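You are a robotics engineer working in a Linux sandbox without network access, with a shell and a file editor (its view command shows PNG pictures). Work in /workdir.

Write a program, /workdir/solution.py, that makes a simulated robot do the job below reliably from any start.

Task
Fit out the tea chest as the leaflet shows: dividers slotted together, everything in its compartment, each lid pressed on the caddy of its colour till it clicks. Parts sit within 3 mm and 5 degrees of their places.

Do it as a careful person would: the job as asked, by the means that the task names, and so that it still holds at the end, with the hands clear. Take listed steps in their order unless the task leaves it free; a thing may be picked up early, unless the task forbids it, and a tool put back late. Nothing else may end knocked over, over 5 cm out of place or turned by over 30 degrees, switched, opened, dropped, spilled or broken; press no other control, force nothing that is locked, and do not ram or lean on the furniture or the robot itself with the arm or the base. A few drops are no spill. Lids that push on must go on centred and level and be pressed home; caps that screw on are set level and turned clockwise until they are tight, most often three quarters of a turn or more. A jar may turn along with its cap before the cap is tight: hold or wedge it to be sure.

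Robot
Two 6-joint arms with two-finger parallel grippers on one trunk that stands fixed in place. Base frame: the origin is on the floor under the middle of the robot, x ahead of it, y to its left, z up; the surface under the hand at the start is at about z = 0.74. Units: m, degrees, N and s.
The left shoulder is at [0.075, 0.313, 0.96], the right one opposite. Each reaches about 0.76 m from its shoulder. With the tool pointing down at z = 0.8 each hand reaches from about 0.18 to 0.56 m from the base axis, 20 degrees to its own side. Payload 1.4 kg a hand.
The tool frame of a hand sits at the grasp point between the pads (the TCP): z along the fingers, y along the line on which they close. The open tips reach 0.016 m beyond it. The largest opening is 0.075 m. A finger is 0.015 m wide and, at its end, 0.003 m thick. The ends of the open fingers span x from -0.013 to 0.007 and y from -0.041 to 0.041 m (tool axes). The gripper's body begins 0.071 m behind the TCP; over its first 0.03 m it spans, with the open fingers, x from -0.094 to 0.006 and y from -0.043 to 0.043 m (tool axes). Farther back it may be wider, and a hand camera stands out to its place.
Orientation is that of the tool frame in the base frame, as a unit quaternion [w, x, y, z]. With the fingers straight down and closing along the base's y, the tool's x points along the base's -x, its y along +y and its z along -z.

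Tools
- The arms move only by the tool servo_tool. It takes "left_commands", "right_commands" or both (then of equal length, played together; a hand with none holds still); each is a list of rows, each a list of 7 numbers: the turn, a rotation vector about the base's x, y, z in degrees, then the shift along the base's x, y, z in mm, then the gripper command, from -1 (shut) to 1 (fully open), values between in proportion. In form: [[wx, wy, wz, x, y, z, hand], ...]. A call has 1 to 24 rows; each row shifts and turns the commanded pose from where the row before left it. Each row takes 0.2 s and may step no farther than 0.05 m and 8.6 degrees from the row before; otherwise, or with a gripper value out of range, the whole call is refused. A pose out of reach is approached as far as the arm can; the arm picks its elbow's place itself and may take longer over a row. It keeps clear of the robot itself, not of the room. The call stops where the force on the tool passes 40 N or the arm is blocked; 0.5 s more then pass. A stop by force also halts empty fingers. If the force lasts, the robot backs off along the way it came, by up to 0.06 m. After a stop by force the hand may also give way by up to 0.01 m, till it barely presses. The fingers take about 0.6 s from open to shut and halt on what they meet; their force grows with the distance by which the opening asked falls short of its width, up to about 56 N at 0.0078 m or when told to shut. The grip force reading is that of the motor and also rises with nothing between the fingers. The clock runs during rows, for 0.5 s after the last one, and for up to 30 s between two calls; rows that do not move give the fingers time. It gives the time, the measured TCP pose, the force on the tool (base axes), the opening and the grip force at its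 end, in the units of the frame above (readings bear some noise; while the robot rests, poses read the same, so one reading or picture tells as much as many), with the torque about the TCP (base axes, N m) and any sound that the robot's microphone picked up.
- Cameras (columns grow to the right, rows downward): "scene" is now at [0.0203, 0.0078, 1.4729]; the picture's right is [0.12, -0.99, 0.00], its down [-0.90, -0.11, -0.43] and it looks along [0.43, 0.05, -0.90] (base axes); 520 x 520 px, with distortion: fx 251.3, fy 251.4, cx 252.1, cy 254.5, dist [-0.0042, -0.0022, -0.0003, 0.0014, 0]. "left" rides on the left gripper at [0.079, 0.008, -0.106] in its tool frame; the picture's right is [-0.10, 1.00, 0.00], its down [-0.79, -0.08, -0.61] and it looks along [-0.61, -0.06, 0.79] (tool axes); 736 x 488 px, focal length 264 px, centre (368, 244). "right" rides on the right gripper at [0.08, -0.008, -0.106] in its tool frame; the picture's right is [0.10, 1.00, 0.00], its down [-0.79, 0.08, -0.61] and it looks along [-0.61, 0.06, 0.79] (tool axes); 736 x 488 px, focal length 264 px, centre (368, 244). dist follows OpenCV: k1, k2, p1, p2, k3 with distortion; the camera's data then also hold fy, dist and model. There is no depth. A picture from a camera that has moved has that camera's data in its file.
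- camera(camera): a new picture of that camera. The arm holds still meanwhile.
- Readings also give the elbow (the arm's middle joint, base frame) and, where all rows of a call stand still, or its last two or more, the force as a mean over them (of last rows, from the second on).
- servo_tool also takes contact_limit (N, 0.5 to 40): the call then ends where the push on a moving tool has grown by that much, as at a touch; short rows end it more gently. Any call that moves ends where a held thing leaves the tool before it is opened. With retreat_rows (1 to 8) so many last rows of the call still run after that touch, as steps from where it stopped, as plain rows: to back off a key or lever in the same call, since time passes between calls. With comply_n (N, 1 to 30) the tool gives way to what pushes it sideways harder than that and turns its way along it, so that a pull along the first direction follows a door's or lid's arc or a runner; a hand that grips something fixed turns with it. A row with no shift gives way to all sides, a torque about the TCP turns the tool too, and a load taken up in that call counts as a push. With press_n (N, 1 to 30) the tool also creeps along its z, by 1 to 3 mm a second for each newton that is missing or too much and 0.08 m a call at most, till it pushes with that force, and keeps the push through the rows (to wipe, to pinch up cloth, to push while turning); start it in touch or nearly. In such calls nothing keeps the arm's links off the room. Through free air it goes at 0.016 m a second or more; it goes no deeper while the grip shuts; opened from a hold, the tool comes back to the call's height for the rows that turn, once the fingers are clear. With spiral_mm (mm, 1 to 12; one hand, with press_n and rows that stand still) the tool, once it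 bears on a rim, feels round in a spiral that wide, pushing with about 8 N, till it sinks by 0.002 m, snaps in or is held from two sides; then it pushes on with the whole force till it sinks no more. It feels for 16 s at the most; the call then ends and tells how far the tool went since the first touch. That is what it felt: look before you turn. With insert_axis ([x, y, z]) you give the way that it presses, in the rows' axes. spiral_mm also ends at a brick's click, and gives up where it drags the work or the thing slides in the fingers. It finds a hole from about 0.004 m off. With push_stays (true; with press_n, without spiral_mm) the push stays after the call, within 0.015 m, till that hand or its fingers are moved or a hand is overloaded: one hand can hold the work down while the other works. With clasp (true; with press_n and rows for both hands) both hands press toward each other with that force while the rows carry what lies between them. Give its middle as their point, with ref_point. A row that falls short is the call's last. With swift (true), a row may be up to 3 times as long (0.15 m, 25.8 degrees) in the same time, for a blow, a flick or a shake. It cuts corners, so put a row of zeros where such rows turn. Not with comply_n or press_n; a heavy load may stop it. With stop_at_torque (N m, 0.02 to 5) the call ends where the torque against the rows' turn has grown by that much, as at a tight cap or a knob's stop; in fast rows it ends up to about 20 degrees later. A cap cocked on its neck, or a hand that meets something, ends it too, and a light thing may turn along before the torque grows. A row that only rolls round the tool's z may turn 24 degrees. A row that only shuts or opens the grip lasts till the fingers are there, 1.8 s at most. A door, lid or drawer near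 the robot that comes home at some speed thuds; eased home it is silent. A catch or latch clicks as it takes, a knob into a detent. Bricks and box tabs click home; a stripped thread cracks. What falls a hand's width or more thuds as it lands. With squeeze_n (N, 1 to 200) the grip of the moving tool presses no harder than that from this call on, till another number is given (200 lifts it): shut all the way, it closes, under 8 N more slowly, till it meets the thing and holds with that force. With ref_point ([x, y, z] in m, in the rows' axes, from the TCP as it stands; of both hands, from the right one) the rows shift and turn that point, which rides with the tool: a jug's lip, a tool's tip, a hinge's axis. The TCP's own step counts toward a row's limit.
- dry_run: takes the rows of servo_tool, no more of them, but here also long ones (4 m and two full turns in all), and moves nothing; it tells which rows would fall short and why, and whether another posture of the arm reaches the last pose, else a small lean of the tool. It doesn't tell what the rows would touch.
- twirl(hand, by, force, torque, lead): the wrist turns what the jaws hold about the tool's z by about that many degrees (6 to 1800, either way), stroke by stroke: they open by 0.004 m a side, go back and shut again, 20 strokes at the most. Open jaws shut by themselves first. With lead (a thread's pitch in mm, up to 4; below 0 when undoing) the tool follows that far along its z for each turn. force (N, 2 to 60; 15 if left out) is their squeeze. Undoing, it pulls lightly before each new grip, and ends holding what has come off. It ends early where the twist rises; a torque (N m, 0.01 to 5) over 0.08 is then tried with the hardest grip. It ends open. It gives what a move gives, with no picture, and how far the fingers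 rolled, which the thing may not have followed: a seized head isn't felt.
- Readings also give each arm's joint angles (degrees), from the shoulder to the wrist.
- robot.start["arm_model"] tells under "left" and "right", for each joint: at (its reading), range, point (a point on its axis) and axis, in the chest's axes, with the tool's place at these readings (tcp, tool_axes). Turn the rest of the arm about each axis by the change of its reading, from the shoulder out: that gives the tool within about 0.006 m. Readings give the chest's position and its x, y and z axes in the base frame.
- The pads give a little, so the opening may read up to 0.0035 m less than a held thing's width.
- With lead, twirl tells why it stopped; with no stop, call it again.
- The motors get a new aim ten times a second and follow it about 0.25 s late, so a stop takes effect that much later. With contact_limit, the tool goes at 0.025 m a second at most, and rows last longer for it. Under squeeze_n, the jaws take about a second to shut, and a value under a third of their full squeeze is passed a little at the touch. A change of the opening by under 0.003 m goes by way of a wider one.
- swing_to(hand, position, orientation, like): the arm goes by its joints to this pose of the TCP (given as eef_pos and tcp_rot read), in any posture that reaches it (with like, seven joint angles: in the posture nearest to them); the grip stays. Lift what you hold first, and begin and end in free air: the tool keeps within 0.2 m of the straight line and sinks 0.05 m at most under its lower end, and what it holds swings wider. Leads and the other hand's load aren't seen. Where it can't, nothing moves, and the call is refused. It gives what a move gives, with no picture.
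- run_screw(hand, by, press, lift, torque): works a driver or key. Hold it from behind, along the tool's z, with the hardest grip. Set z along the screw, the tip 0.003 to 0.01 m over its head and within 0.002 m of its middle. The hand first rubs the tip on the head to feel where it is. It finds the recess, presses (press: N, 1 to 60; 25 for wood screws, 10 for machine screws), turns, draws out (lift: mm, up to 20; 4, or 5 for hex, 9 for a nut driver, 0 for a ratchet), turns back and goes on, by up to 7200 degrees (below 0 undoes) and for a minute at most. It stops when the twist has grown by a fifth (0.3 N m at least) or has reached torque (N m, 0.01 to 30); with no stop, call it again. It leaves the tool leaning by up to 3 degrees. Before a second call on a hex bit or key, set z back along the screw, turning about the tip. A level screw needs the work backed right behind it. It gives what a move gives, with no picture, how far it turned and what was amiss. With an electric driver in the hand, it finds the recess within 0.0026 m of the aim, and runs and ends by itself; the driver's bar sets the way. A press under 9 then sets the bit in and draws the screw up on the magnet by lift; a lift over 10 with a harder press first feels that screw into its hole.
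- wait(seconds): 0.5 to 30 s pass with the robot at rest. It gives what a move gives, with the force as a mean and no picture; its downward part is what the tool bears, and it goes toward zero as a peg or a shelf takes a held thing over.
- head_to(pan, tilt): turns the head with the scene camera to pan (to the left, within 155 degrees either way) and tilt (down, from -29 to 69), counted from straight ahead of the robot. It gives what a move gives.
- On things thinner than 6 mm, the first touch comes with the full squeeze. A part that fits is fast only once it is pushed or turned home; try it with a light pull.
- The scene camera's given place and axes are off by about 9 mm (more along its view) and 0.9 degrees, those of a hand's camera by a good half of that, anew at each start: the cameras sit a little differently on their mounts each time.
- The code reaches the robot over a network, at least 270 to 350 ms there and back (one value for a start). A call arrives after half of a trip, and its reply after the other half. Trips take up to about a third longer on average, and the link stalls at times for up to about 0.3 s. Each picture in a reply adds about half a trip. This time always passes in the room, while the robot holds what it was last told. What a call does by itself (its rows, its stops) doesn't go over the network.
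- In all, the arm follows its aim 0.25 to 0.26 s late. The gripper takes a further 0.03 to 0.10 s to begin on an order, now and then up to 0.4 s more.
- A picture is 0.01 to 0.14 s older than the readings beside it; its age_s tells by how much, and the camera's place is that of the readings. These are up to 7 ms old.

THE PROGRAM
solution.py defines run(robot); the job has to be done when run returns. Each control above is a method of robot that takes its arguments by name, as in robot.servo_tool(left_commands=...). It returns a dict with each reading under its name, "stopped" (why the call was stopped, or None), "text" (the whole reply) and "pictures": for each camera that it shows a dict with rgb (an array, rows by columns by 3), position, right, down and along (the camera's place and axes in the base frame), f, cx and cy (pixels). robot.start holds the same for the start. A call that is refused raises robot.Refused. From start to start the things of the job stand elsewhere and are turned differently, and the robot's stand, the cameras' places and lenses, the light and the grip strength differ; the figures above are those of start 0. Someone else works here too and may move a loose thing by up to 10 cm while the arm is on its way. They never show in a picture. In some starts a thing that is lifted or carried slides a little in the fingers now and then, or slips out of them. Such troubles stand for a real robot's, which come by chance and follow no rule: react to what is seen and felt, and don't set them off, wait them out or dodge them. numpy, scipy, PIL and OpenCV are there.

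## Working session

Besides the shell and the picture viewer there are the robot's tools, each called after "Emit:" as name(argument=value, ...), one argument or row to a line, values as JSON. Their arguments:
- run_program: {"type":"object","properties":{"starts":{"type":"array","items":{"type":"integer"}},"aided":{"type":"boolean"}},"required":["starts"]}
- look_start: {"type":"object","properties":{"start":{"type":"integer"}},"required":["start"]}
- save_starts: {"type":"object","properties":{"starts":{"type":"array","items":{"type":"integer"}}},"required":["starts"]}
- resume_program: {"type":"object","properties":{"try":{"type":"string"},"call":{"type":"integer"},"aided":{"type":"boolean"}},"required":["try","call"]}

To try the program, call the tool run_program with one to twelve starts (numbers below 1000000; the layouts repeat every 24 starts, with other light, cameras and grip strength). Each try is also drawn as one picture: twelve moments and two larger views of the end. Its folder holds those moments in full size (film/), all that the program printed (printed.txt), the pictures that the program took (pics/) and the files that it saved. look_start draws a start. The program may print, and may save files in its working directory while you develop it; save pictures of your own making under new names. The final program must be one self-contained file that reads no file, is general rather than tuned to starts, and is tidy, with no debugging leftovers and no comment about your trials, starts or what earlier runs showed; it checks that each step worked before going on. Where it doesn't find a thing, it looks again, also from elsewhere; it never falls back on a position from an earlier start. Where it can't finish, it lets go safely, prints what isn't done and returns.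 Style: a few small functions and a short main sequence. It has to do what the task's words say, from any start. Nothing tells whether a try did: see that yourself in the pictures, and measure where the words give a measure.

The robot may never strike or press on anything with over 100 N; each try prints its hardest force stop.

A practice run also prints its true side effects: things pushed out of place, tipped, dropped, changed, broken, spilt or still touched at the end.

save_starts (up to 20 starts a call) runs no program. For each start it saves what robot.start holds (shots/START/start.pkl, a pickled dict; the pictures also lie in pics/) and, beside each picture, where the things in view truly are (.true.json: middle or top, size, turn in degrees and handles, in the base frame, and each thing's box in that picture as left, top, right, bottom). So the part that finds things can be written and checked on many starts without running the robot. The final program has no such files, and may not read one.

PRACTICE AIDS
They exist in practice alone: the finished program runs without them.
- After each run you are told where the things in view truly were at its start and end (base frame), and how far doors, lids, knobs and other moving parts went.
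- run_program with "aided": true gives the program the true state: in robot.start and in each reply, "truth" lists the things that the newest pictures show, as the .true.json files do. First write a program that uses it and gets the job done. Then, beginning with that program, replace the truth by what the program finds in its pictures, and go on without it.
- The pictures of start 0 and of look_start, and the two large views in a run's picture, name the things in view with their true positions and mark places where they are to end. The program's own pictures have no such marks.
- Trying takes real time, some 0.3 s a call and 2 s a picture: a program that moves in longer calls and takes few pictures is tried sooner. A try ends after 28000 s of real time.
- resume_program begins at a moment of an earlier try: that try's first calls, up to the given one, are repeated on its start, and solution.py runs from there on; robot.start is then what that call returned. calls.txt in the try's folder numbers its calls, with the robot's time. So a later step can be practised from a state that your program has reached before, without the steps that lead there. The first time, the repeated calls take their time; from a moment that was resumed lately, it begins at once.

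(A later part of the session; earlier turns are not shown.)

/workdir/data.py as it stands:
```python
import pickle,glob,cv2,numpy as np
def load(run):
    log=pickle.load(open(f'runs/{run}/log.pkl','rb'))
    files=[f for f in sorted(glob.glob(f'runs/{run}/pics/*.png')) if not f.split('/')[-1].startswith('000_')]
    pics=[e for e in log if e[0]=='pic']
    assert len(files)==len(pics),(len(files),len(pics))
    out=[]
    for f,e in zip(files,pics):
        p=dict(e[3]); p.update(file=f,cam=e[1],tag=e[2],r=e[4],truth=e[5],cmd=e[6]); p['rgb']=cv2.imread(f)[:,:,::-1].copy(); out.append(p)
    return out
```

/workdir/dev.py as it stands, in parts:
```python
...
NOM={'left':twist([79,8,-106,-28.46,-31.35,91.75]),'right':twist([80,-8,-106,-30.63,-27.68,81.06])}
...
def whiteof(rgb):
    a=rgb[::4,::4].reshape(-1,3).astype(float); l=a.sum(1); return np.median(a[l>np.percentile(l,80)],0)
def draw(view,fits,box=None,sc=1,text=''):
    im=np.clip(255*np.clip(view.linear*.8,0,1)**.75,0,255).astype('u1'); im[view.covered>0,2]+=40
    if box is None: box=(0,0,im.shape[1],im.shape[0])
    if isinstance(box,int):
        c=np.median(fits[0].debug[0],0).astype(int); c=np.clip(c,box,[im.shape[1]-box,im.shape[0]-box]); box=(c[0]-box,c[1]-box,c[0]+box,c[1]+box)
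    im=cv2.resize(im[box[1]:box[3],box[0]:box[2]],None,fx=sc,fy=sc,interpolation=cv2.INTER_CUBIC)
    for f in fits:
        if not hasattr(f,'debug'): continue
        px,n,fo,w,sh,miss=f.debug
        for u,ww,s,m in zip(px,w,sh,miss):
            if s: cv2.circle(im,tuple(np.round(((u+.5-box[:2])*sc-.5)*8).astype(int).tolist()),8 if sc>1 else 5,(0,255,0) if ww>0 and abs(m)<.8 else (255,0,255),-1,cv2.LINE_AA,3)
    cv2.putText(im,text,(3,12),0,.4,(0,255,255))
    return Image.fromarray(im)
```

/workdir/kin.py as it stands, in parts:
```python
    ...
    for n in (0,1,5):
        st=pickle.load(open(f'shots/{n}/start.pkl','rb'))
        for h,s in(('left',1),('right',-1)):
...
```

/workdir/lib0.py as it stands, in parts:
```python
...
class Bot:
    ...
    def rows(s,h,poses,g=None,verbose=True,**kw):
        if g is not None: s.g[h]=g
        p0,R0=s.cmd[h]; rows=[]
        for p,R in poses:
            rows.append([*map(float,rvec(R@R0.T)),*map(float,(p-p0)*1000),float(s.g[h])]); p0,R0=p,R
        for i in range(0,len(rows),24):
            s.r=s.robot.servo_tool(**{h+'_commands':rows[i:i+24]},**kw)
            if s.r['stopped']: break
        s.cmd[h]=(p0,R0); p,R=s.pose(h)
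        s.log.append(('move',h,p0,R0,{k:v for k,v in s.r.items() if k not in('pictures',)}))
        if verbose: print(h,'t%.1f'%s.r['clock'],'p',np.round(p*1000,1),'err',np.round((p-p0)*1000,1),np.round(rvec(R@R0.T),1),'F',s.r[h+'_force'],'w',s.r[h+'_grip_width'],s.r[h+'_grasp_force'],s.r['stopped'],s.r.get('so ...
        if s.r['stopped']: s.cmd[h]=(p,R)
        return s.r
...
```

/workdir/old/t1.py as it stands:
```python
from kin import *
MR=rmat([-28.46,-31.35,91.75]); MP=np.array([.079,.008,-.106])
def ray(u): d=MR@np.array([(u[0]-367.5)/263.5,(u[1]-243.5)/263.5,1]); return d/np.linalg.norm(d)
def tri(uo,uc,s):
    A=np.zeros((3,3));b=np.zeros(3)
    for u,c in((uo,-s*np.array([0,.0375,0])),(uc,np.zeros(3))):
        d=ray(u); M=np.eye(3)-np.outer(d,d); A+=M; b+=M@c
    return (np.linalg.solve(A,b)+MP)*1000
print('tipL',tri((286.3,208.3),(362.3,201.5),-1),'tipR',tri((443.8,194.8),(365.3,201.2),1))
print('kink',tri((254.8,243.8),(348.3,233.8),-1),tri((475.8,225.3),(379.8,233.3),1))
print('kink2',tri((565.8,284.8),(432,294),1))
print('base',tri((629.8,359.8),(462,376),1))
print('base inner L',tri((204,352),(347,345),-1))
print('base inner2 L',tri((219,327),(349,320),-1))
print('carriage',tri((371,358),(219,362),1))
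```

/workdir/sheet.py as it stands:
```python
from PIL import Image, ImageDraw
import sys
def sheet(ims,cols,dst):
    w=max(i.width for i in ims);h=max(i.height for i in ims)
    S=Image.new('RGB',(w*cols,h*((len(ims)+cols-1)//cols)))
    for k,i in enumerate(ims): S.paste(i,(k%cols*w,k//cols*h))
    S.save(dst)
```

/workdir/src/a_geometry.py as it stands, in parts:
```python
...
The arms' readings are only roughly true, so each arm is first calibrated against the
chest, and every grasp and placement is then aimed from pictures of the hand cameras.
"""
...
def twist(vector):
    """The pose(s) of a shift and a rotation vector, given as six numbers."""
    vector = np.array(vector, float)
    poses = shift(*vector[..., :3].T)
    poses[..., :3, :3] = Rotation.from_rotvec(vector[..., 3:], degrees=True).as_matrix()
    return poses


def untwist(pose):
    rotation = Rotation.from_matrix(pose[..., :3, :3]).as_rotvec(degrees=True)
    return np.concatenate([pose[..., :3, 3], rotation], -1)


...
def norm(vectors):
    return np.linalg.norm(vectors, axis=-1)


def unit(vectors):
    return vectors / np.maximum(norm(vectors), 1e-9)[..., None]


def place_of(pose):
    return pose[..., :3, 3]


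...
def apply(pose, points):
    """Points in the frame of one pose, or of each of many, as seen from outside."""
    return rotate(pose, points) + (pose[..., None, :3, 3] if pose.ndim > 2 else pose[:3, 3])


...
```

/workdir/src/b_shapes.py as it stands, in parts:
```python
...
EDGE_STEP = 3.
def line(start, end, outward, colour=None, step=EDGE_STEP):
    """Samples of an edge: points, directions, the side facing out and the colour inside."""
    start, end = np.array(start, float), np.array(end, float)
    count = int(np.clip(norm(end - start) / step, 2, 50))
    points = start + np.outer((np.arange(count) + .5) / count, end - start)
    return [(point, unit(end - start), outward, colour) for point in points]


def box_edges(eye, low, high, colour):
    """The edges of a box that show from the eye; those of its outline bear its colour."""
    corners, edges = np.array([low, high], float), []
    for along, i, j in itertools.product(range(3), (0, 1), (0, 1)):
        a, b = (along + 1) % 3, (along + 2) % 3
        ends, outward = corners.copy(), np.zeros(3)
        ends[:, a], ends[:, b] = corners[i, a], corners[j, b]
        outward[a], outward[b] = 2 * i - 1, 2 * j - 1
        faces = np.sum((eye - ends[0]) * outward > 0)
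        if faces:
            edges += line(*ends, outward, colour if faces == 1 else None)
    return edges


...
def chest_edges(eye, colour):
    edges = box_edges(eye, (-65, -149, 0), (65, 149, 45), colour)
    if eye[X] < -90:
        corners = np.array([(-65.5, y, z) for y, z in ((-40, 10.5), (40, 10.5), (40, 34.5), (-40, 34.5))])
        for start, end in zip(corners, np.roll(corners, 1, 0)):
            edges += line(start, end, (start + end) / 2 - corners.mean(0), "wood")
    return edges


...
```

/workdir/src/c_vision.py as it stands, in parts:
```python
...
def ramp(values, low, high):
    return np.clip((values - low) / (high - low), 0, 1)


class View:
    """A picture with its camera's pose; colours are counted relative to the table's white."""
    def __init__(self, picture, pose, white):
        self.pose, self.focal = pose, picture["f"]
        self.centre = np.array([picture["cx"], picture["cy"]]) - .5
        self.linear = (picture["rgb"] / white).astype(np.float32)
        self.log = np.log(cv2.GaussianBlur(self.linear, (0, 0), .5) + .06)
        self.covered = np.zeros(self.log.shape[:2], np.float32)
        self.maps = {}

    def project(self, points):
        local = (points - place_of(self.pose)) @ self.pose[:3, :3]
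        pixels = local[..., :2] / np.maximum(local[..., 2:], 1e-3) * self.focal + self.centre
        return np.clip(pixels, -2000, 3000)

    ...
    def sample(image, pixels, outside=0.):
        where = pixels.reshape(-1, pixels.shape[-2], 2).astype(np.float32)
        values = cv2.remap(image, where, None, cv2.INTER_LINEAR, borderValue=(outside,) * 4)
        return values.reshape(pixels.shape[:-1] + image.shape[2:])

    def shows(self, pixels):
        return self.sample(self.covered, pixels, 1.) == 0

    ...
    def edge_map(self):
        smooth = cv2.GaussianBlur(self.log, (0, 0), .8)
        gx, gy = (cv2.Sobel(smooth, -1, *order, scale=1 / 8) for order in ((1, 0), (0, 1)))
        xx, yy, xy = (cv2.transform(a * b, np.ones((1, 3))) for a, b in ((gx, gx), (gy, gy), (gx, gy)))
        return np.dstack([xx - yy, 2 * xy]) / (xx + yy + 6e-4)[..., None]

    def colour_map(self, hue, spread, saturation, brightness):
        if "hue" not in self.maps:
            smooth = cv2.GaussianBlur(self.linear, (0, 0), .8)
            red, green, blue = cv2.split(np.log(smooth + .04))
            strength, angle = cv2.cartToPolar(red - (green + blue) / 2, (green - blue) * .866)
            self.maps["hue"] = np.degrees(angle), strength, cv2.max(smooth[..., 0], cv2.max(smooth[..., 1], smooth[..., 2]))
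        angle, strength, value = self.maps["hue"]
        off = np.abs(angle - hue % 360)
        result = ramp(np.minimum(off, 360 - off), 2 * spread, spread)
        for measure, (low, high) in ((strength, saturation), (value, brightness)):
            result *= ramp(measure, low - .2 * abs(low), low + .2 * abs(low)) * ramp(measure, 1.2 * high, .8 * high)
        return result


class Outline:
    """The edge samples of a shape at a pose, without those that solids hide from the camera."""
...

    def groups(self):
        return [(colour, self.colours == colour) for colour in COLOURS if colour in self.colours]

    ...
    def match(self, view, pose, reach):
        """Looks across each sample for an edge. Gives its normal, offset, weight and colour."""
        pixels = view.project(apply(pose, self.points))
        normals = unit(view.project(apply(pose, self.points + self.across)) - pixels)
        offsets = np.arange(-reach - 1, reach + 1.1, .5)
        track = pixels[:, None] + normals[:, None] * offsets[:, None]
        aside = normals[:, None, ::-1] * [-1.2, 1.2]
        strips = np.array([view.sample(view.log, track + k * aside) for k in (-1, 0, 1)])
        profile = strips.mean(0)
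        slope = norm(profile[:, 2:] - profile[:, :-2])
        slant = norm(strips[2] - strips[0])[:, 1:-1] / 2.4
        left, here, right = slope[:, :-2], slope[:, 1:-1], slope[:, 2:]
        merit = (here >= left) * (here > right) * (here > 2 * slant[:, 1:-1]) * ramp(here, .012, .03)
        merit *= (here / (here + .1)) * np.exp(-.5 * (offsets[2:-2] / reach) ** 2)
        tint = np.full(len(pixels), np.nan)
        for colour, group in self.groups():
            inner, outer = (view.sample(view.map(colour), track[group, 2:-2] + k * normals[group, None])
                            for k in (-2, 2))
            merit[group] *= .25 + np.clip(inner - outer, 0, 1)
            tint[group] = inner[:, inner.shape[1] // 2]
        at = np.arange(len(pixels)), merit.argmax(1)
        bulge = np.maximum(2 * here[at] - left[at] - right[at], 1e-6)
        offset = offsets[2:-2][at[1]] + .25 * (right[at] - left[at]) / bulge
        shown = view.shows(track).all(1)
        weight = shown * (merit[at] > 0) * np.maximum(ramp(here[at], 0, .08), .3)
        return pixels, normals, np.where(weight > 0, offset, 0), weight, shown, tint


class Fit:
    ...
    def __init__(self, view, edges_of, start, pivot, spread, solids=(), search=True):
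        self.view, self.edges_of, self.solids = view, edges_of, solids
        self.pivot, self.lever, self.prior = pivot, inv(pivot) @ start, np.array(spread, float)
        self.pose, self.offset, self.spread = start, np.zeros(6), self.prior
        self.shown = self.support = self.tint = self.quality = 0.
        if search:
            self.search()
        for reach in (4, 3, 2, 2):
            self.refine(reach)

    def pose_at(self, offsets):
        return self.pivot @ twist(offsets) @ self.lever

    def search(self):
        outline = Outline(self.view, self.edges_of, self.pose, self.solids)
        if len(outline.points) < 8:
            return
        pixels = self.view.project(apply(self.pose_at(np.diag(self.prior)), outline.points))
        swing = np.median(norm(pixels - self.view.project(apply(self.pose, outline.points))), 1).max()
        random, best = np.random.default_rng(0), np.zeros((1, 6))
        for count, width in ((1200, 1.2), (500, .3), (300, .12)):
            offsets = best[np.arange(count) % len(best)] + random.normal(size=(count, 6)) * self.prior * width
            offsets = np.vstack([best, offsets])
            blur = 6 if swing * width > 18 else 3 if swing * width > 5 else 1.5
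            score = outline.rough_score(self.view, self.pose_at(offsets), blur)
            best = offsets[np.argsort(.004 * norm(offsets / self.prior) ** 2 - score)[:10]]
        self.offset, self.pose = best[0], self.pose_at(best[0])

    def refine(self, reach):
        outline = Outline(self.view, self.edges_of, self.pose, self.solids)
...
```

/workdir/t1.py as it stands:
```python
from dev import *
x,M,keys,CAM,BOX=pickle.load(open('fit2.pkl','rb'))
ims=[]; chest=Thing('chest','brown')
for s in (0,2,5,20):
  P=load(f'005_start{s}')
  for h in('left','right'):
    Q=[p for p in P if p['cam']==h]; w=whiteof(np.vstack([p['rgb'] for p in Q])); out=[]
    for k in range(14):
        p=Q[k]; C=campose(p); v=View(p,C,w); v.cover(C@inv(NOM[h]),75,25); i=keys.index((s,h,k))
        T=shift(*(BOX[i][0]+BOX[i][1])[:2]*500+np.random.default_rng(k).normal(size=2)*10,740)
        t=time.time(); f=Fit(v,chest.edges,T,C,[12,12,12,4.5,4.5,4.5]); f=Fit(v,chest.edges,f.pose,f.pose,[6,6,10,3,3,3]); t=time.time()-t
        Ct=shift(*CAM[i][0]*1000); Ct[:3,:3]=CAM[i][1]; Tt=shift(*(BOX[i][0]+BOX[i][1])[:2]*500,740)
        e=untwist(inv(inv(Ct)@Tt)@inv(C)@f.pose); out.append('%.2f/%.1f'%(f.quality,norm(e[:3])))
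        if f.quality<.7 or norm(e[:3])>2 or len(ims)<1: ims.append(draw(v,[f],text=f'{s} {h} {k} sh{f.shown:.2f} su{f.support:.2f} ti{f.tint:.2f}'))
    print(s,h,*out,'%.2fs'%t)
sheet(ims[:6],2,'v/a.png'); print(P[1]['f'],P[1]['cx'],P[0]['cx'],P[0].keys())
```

View /workdir/v/a.png

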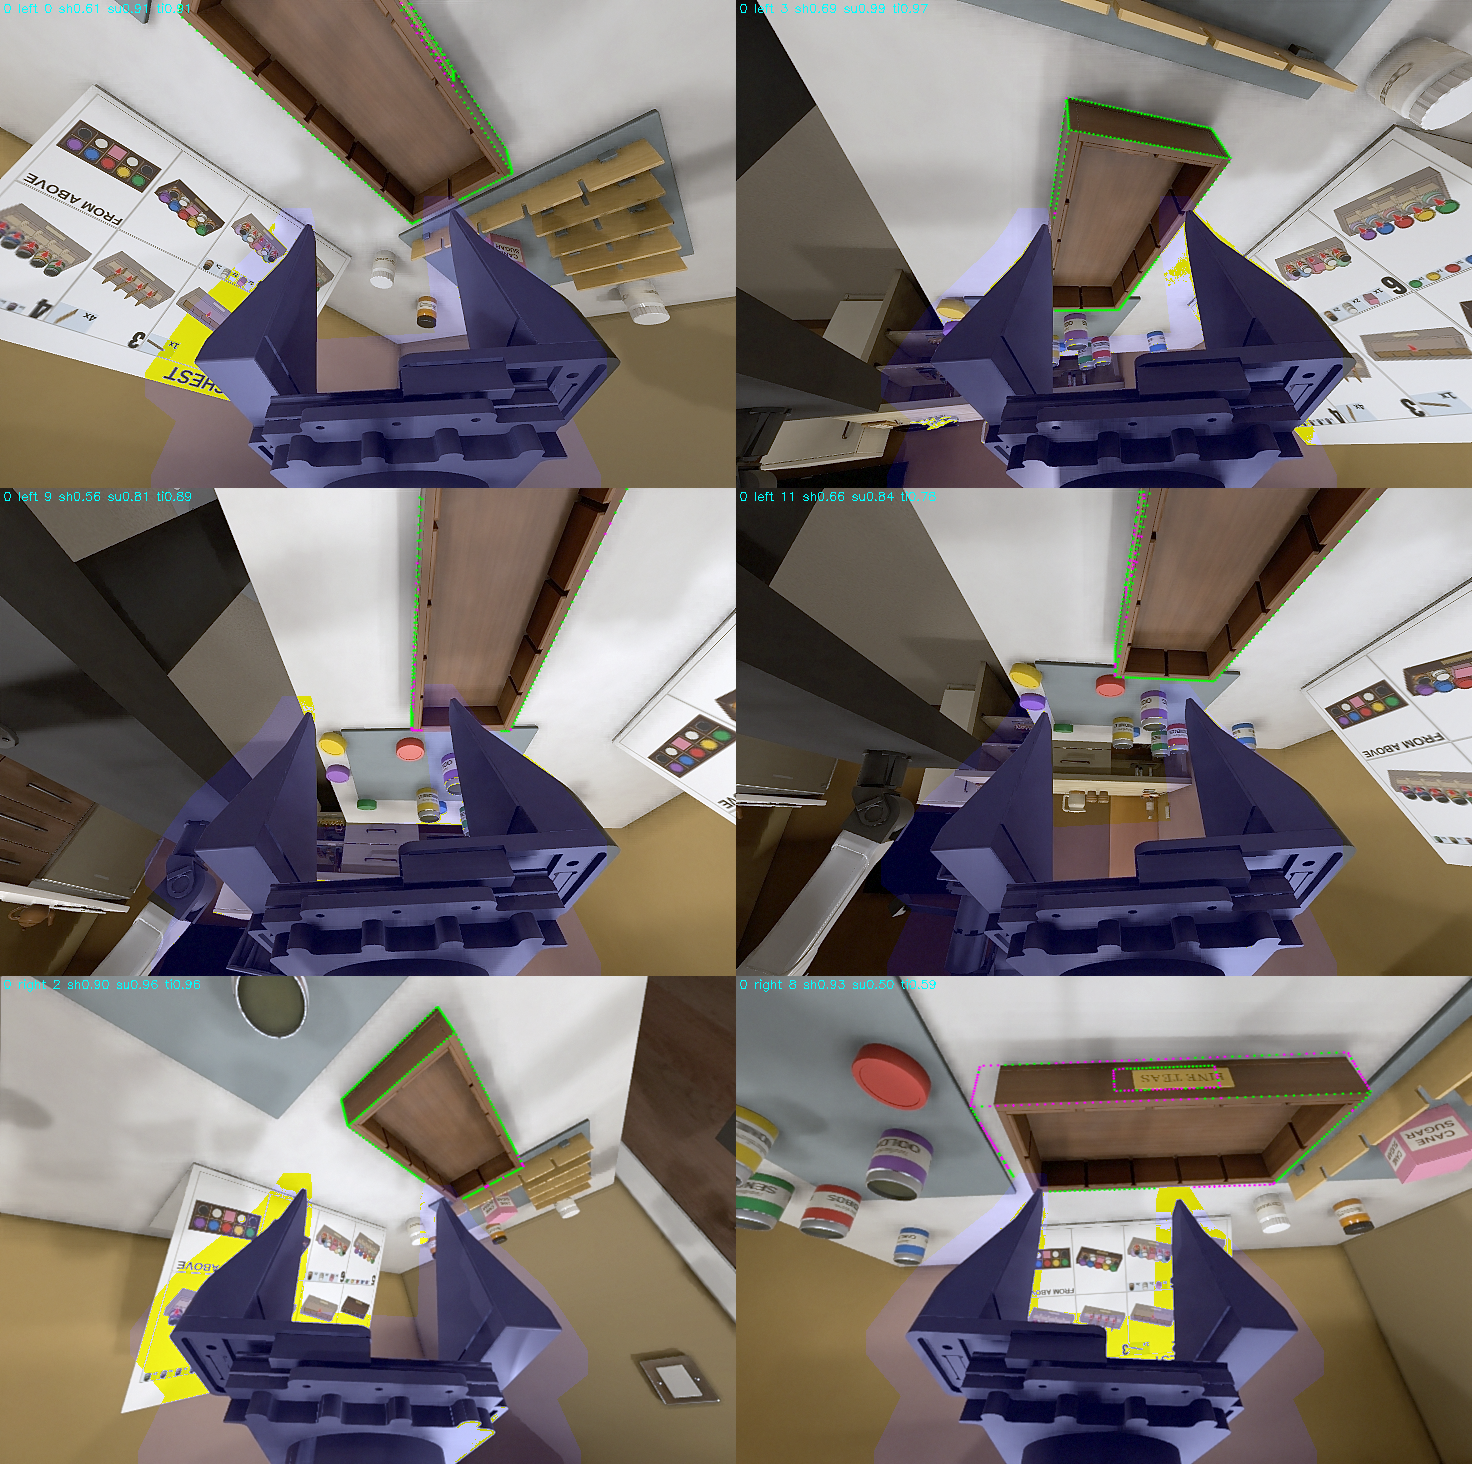

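```bash
cd /workdir; python3 - <<'E'
import re
s=open('src/c_vision.py').read()
s=s.replace("""        self.log = np.log(cv2.GaussianBlur(self.linear, (0, 0), .5) + .06)
        self.covered = np.zeros(self.log.shape[:2], np.float32)""","""        self.smooth = cv2.GaussianBlur(self.linear, (0, 0), .7)
        self.covered = np.zeros(self.smooth.shape[:2], np.float32)""")
s=s.replace("smooth = cv2.GaussianBlur(self.log, (0, 0), .8)","smooth = np.log(cv2.GaussianBlur(self.smooth, (0, 0), .6) + .06)")
s=s.replace("""            smooth = cv2.GaussianBlur(self.linear, (0, 0), .8)
            red, green, blue = cv2.split(np.log(smooth + .04))""","""            red, green, blue = cv2.split(np.log(self.smooth + .04))""")
s=s.replace("cv2.max(smooth[..., 0], cv2.max(smooth[..., 1], smooth[..., 2]))","np.exp(cv2.max(red, cv2.max(green, blue))) - .04")
a=s.index("        strips = np.array"); b=s.index("        tint = np.full")
s=s[:a]+"""        strips = np.array([view.sample(view.smooth, track + k * aside) for k in (-1, 0, 1)])
        profile = strips.mean(0)
        slope = norm(profile[:, 2:] - profile[:, :-2])
        slant = norm(strips[2] - strips[0])[:, 2:-2] / 2.4
        left, here, right = slope[:, :-2], slope[:, 1:-1], slope[:, 2:]
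        strength = here / (profile[:, 2:-2].mean(-1) + .15)
        merit = (here >= left) * (here > right) * (here > 2 * slant) * ramp(strength, .012, .03)
        merit *= strength / (strength + .1) * np.exp(-.5 * (offsets[2:-2] / reach) ** 2)
"""+s[b:]
s=s.replace("merit[group] *= .25 + np.clip(inner - outer, 0, 1)","merit[group] *= .6 / reach + np.clip(inner - outer, 0, 1)")
s=s.replace("""        shown = view.shows(track).all(1)
        weight = shown * (merit[at] > 0) * np.maximum(ramp(here[at], 0, .08), .3)
""","""        clear = view.shows(track)
        middle = len(offsets) // 2
        shown = clear[:, middle - 4:middle + 5].all(1)
        weight = shown * clear[at[0], at[1] + 2] * (merit[at] > 0) * np.maximum(ramp(strength[at], 0, .08), .3)
        if reach > 4:
            weight *= np.where(np.isnan(tint), .1, ramp(merit[at], 0, .3))
""")
s=s.replace("""        if search:
            self.search()
        for reach in (4, 3, 2, 2):
            self.refine(reach)
""","""        extent = self.search() if search else 0
        for reach in (20, 14, 8, 4, 3, 2, 2):
            if reach <= max(4, extent):
                self.refine(reach)
""")
s=s.replace("""        if len(outline.points) < 8:
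            return
        pixels = self.view.project(apply(self.pose_at(np.diag(self.prior)), outline.points))
        swing = np.median(norm(pixels - self.view.project(apply(self.pose, outline.points))), 1).max()
""","""        if len(outline.points) < 8:
            return 0
        pixels = self.view.project(apply(self.pose, outline.points))
        swing = self.view.project(apply(self.pose_at(np.diag(self.prior)), outline.points)) - pixels
        swing = np.median(norm(swing), 1).max()
        outline.thin(70)
""")
s=s.replace("""        self.offset, self.pose = best[0], self.pose_at(best[0])
""","""        self.offset, self.pose = best[0], self.pose_at(best[0])
        return min(1.5 * swing, np.linalg.svd(pixels - pixels.mean(0))[1][1] / len(pixels) ** .5 / 2)
""")
s=s.replace("""    def groups(self):""","""    def thin(self, count):
        step = len(self.points) // count + 1
        self.points, self.colours, self.across = self.points[::step], self.colours[::step], self.across[::step]
        self.total /= step

    def groups(self):""")
s=s.replace("np.linalg.svd(pixels - pixels.mean(0))[1][1] / len(pixels) ** .5 / 2","np.linalg.eigvalsh(np.cov(pixels.T))[0] ** .5 / 2")
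open('src/c_vision.py','w').write(s)
s=open('src/b_shapes.py').read()
s=s.replace("""        faces = np.sum((eye - ends[0]) * outward > 0)
        if faces:
            edges += line(*ends, outward, colour if faces == 1 else None)
""","""        ray = eye - ends.mean(0)
        widths = (ray * outward)[[a, b]] * (corners[1] - corners[0])[[b, a]] / (ray @ ray)
        if widths.min() > .012:
            edges += line(*ends, outward, step=2 * EDGE_STEP)
        elif widths.max() > 0 > widths.min():
            edges += line(*ends, outward, colour)
""")
s=s.replace("if eye[X] < -90:","if -65 - eye[X] > .25 * norm(eye) ** 2 / 200:")
open('src/b_shapes.py','w').write(s)
s=open('dev.py').read()
s=s.replace("im[view.covered>0,2]+=40","im[view.covered>0]=im[view.covered>0]*.8+[0,0,50]")
open('dev.py','w').write(s)
E
sed -i 's/f.quality<.7 or norm(e\[:3\])>2 or len(ims)<1/f.quality<.7 or norm(e[:3])>3/' t1.py; python3 t1.py
```

```text
0 left 0.95/0.6 0.92/0.4 1.00/0.2 0.96/8.8 1.00/0.5 0.98/0.8 0.97/0.3 0.99/0.3 0.91/0.3 0.83/5.6 0.93/0.4 0.90/9.6 0.97/0.3 0.95/0.4 0.30s
0 right 0.85/0.3 0.93/0.7 0.95/1.3 0.81/2.3 0.98/0.8 1.00/0.3 0.88/0.5 0.91/0.5 0.95/0.4 0.98/0.3 0.93/0.7 0.97/0.3 0.93/0.3 0.94/0.2 0.25s
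2 left 0.92/0.4 0.90/0.6 0.95/0.5 0.81/0.4 0.82/0.3 0.96/0.3 0.96/0.4 0.94/0.8 0.91/0.3 0.89/0.3 0.92/0.5 0.93/0.3 0.89/0.3 0.97/0.4 0.27s
2 right 0.93/0.2 0.83/1.7 0.92/1.6 0.96/0.4 0.90/0.3 0.98/0.7 0.68/11.0 0.99/1.1 1.00/0.3 0.98/0.5 0.96/0.4 0.92/1.1 0.99/0.5 0.93/0.3 0.30s
5 left 1.00/3.6 0.92/0.6 0.92/4.9 0.98/0.4 0.91/0.2 1.00/0.2 1.00/0.2 0.95/0.9 0.99/0.5 0.97/0.2 0.94/0.2 1.00/0.2 1.00/0.9 0.98/0.4 0.24s
5 right 0.85/0.5 0.97/0.5 0.89/0.7 0.91/1.1 0.96/0.7 0.83/11.8 0.86/0.6 0.89/0.6 0.68/18.4 0.91/1.3 0.97/0.6 0.92/0.9 0.98/0.6 0.83/0.4 0.30s
20 left 0.98/0.3 0.97/1.0 0.97/0.4 0.60/21.6 0.96/1.3 0.90/1.1 0.86/0.3 0.97/0.3 0.91/0.3 0.97/0.4 0.90/1.4 0.96/0.6 0.93/0.3 0.97/0.9 0.30s
20 right 0.91/1.8 0.96/0.3 0.99/0.2 1.00/0.4 0.99/0.2 0.98/0.4 0.84/0.4 0.96/0.5 0.95/0.4 0.81/0.5 0.87/1.0 0.90/1.1 0.96/0.3 0.90/0.8 0.30s
263.5 368.0 252.1 dict_keys(['position', 'right', 'down', 'along', 'f', 'cx', 'cy', 'fy', 'dist', 'model', 'age_s', 'file', 'cam', 'tag', 'r', 'truth', 'cmd', 'rgb'])
```

View /workdir/v/a.png

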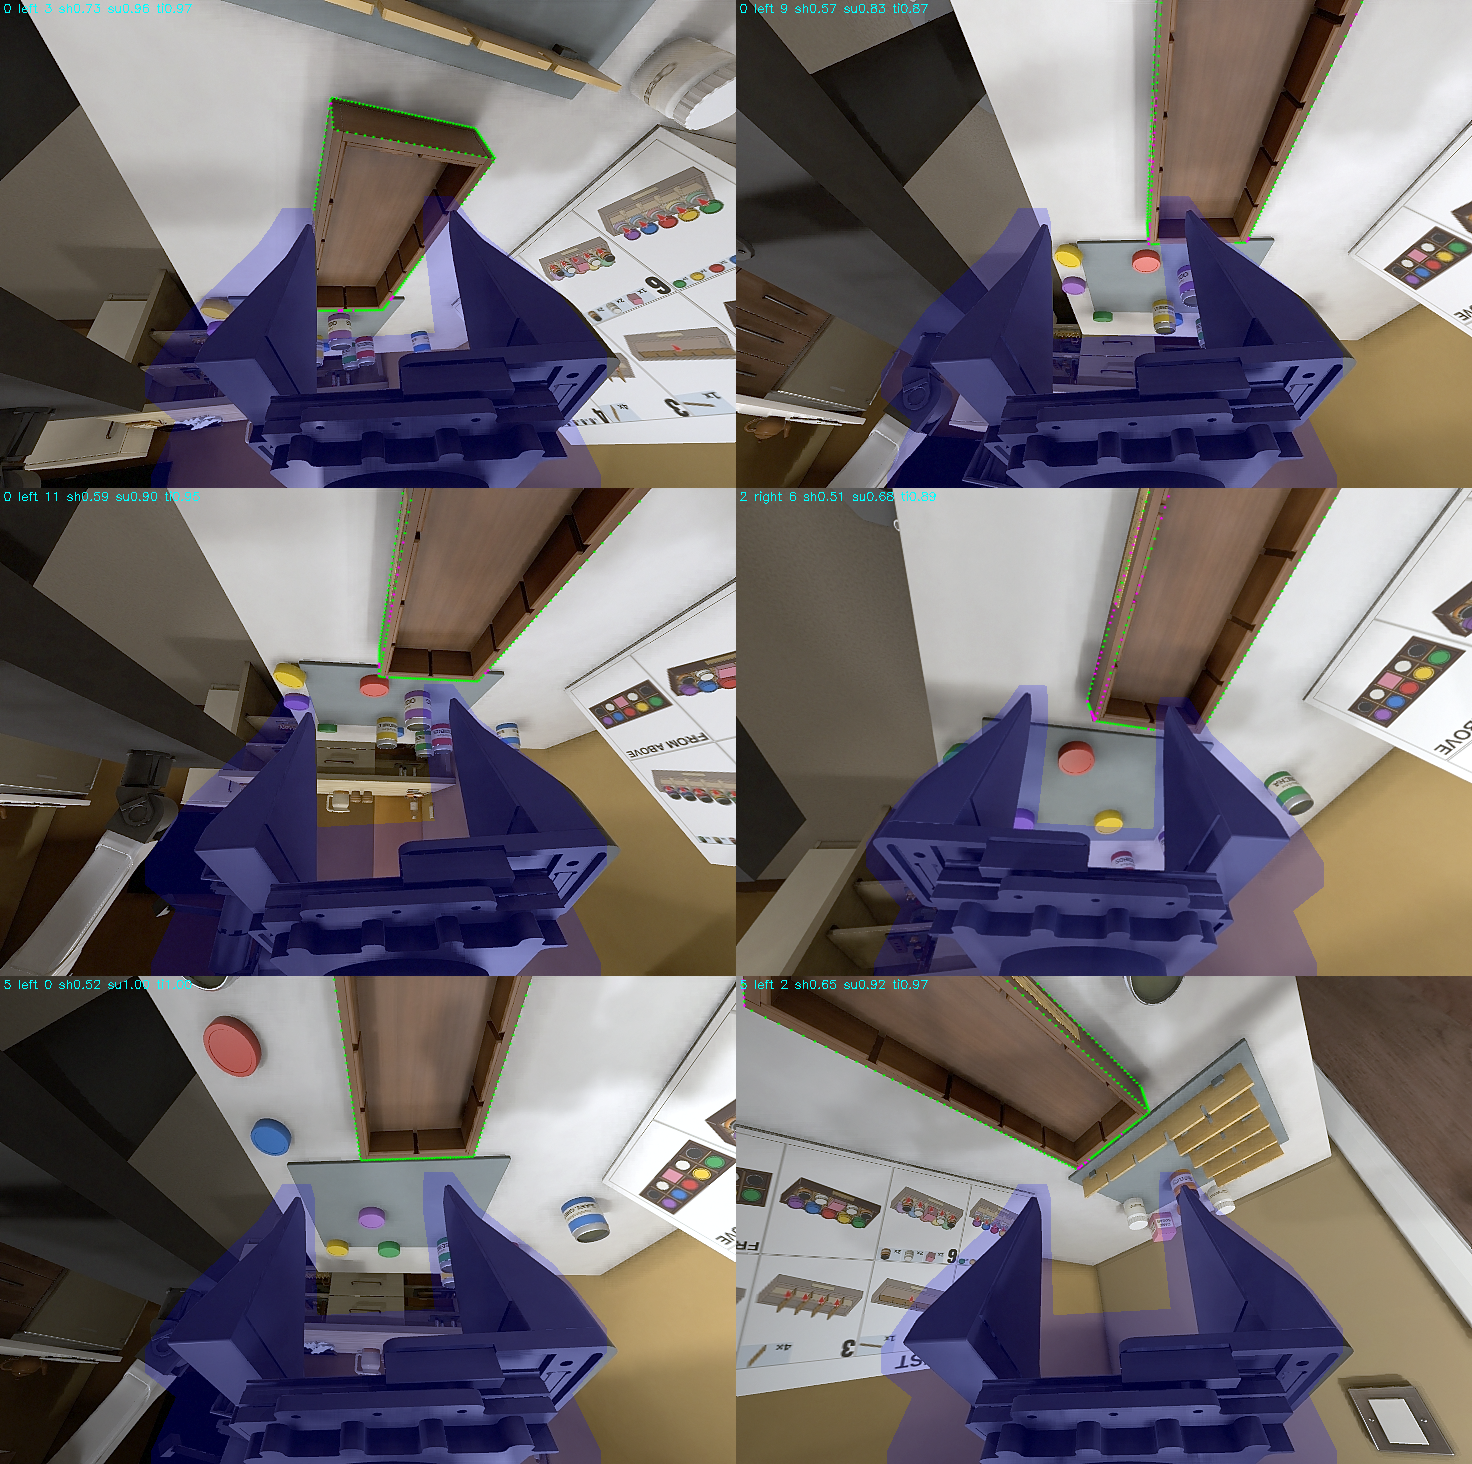

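```bash
cd /workdir; cat > t2.py <<'E'
from dev import *
par=np.array([5,1.6,6.5,-14,21.5,-48,-4.5,-51,0.,0.]) # front x, tip thick, kink thick, kink z, kink2 thick, kink2 z, tip back, back at -36, inner offset tip, inner offset base
def fe(par,w):
    out=[]
    for s in(-1,1):
        V=[(par[0],s*(w/2+par[1]),15.5),(par[0],s*(w/2+par[2]),par[3]),(par[0],s*(w/2+par[4]),par[5])]
        for a,b,n in((V[0],V[1],12),(V[1],V[2],14)):
            for t in np.linspace(.06,.9,n): out.append((np.array(a)*(1-t)+np.array(b)*t,unit(np.subtract(b,a)),[0,s,0],'dark'))
        a,b=(par[6],s*(w/2+par[8]),16),(par[7],s*(w/2+par[9]),-36)
        for t in np.linspace(.04,.85,18): out.append((np.array(a)*(1-t)+np.array(b)*t,unit(np.subtract(b,a)),[0,-s,0],'dark'))
    return out
D=[]
for s in (0,20):
    P=load(f'006_start{s}')
    for h in NOM: 
        Q=[p for p in P if p['cam']==h and p['tag']=='finger'][:3]; D.append((h,[(View(p,NOM[h],whiteof(p['rgb'])),p['r'][h+'_grip_width']*1000) for p in Q]))
for n in range(24):
    st=pickle.load(open(f'shots/{n}/start.pkl','rb'))
    for h in NOM:
        p=st['pictures'][h]; D.append((h,[(View(p,NOM[h],whiteof(p['rgb'])),st[h+'_grip_width']*1000)]))
SG=np.array([5,5,5,.5,.5,.5])
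F=[[Fit(v,lambda e:fe(par,w),np.eye(4),NOM[h],SG) for v,w in L] for h,L in D]
print(np.sort([f[0].quality for f in F]))
keep=[i for i,f in enumerate(F) if f[0].support>.7]; D=[D[i] for i in keep]; O=np.array([F[i][0].offset for i in keep])
for it in range(3):
    M=[]
    for (h,L),o in zip(D,O):
        T=NOM[h]@twist(o)@inv(NOM[h]); m=[]
        for v,w in L:
            ol=Outline(v,lambda e:fe(par,w),T); px,n,fo,wt,sh,_=ol.match(v,T,3); assert len(px)==88; m.append((px+n*fo[:,None],n,wt))
        M.append(m)
    def res(x):
        p=x[:10]; r=[]; P={w:np.array([e[0] for e in fe(p,w)]) for w in {w for _,L in D for _,w in L}}
        for (h,L),o,m in zip(D,x[10:].reshape(-1,6),M):
            T=NOM[h]@twist(o)@inv(NOM[h])
            for (v,w),(u,n,wt) in zip(L,m): e=((v.project(apply(T,P[w]))-u)*n).sum(1)*wt/.3; r.append(e/np.sqrt(1+abs(e)))
            r.append(o/SG*2)
        return np.concatenate(r)
    import scipy.sparse as sp
    S=[]
    for i,(h,L) in enumerate(D):
        a=np.zeros((88*len(L)+6,10+6*len(D))); a[:,:10]=1; a[:,10+6*i:16+6*i]=1; S.append(a)
    o=least_squares(res,np.r_[par,O.ravel()],jac_sparsity=sp.csr_matrix(np.vstack(S)),max_nfev=25,x_scale='jac'); par=o.x[:10]; O=o.x[10:].reshape(-1,6)
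    print(par,len(D),np.median(abs(o.fun))*.3,O.mean(0),O.std(0))
for (h,L),o in list(zip(D,O))[:4]: print(h,untwist(twist(o)@inv(NOM[h]))[:0],place_of(NOM[h]@inv(twist(o)))-place_of(NOM[h]),o[3:])
ims=[draw(v,[Fit(v,lambda e:fe(par,w),np.eye(4),NOM[h],SG)],(180,180,580,340),2) for h,L in D[2:4] for v,w in L[::2]]
sheet(ims,2,'v/a.png')
E
time python3 t2.py
```

```text
[0.65 0.69 0.69 0.69 0.7  0.7  0.72 0.72 0.73 0.73 0.74 0.74 0.74 0.74 0.74 0.74 0.74 0.75 0.75 0.75 0.75 0.75 0.76 0.76 0.76 0.76 0.76 0.77 0.77 0.78 0.78 0.78 0.78
 0.8  0.8  0.8  0.8  0.81 0.81 0.81 0.81 0.81 0.81 0.82 0.82 0.83 0.83 0.83 0.83 0.84 0.84 0.85]
[  6.79   2.81   7.65 -10.87  22.53 -46.43  -1.28 -53.97  -0.75   2.23] 48 0.09173258408897782 [ 0.19  0.23 -0.38 -0.05  0.03 -0.05] [3.12 3.26 5.31 0.25 0.2  0.22]
[  6.91   2.94   7.63 -10.63  22.56 -46.31  -1.51 -53.43  -0.92   2.69] 48 0.08877469242592277 [ 0.18  0.52 -0.78 -0.06  0.04 -0.05] [3.07 3.31 5.36 0.25 0.21 0.22]
[  6.94   2.93   7.62 -10.63  22.65 -46.51  -1.5  -53.45  -0.93   2.72] 48 0.08220342813319413 [ 0.19  0.56 -0.83 -0.06  0.03 -0.05] [3.07 3.3  5.37 0.25 0.21 0.22]
left [] [ 3.09 -7.32  0.04] [-0.44 -0.04 -0.68]
right [] [ 5.31 -2.11 -2.55] [ 0.18  0.58 -0.39]
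left [] [-9.74 -0.75  6.39] [-0.15 -0.36 -0.01]
right [] [1.57 1.98 1.69] [ 0.7   0.41 -0.07]
real	0m40.735s
user	0m36.426s
sys	0m4.197s
```

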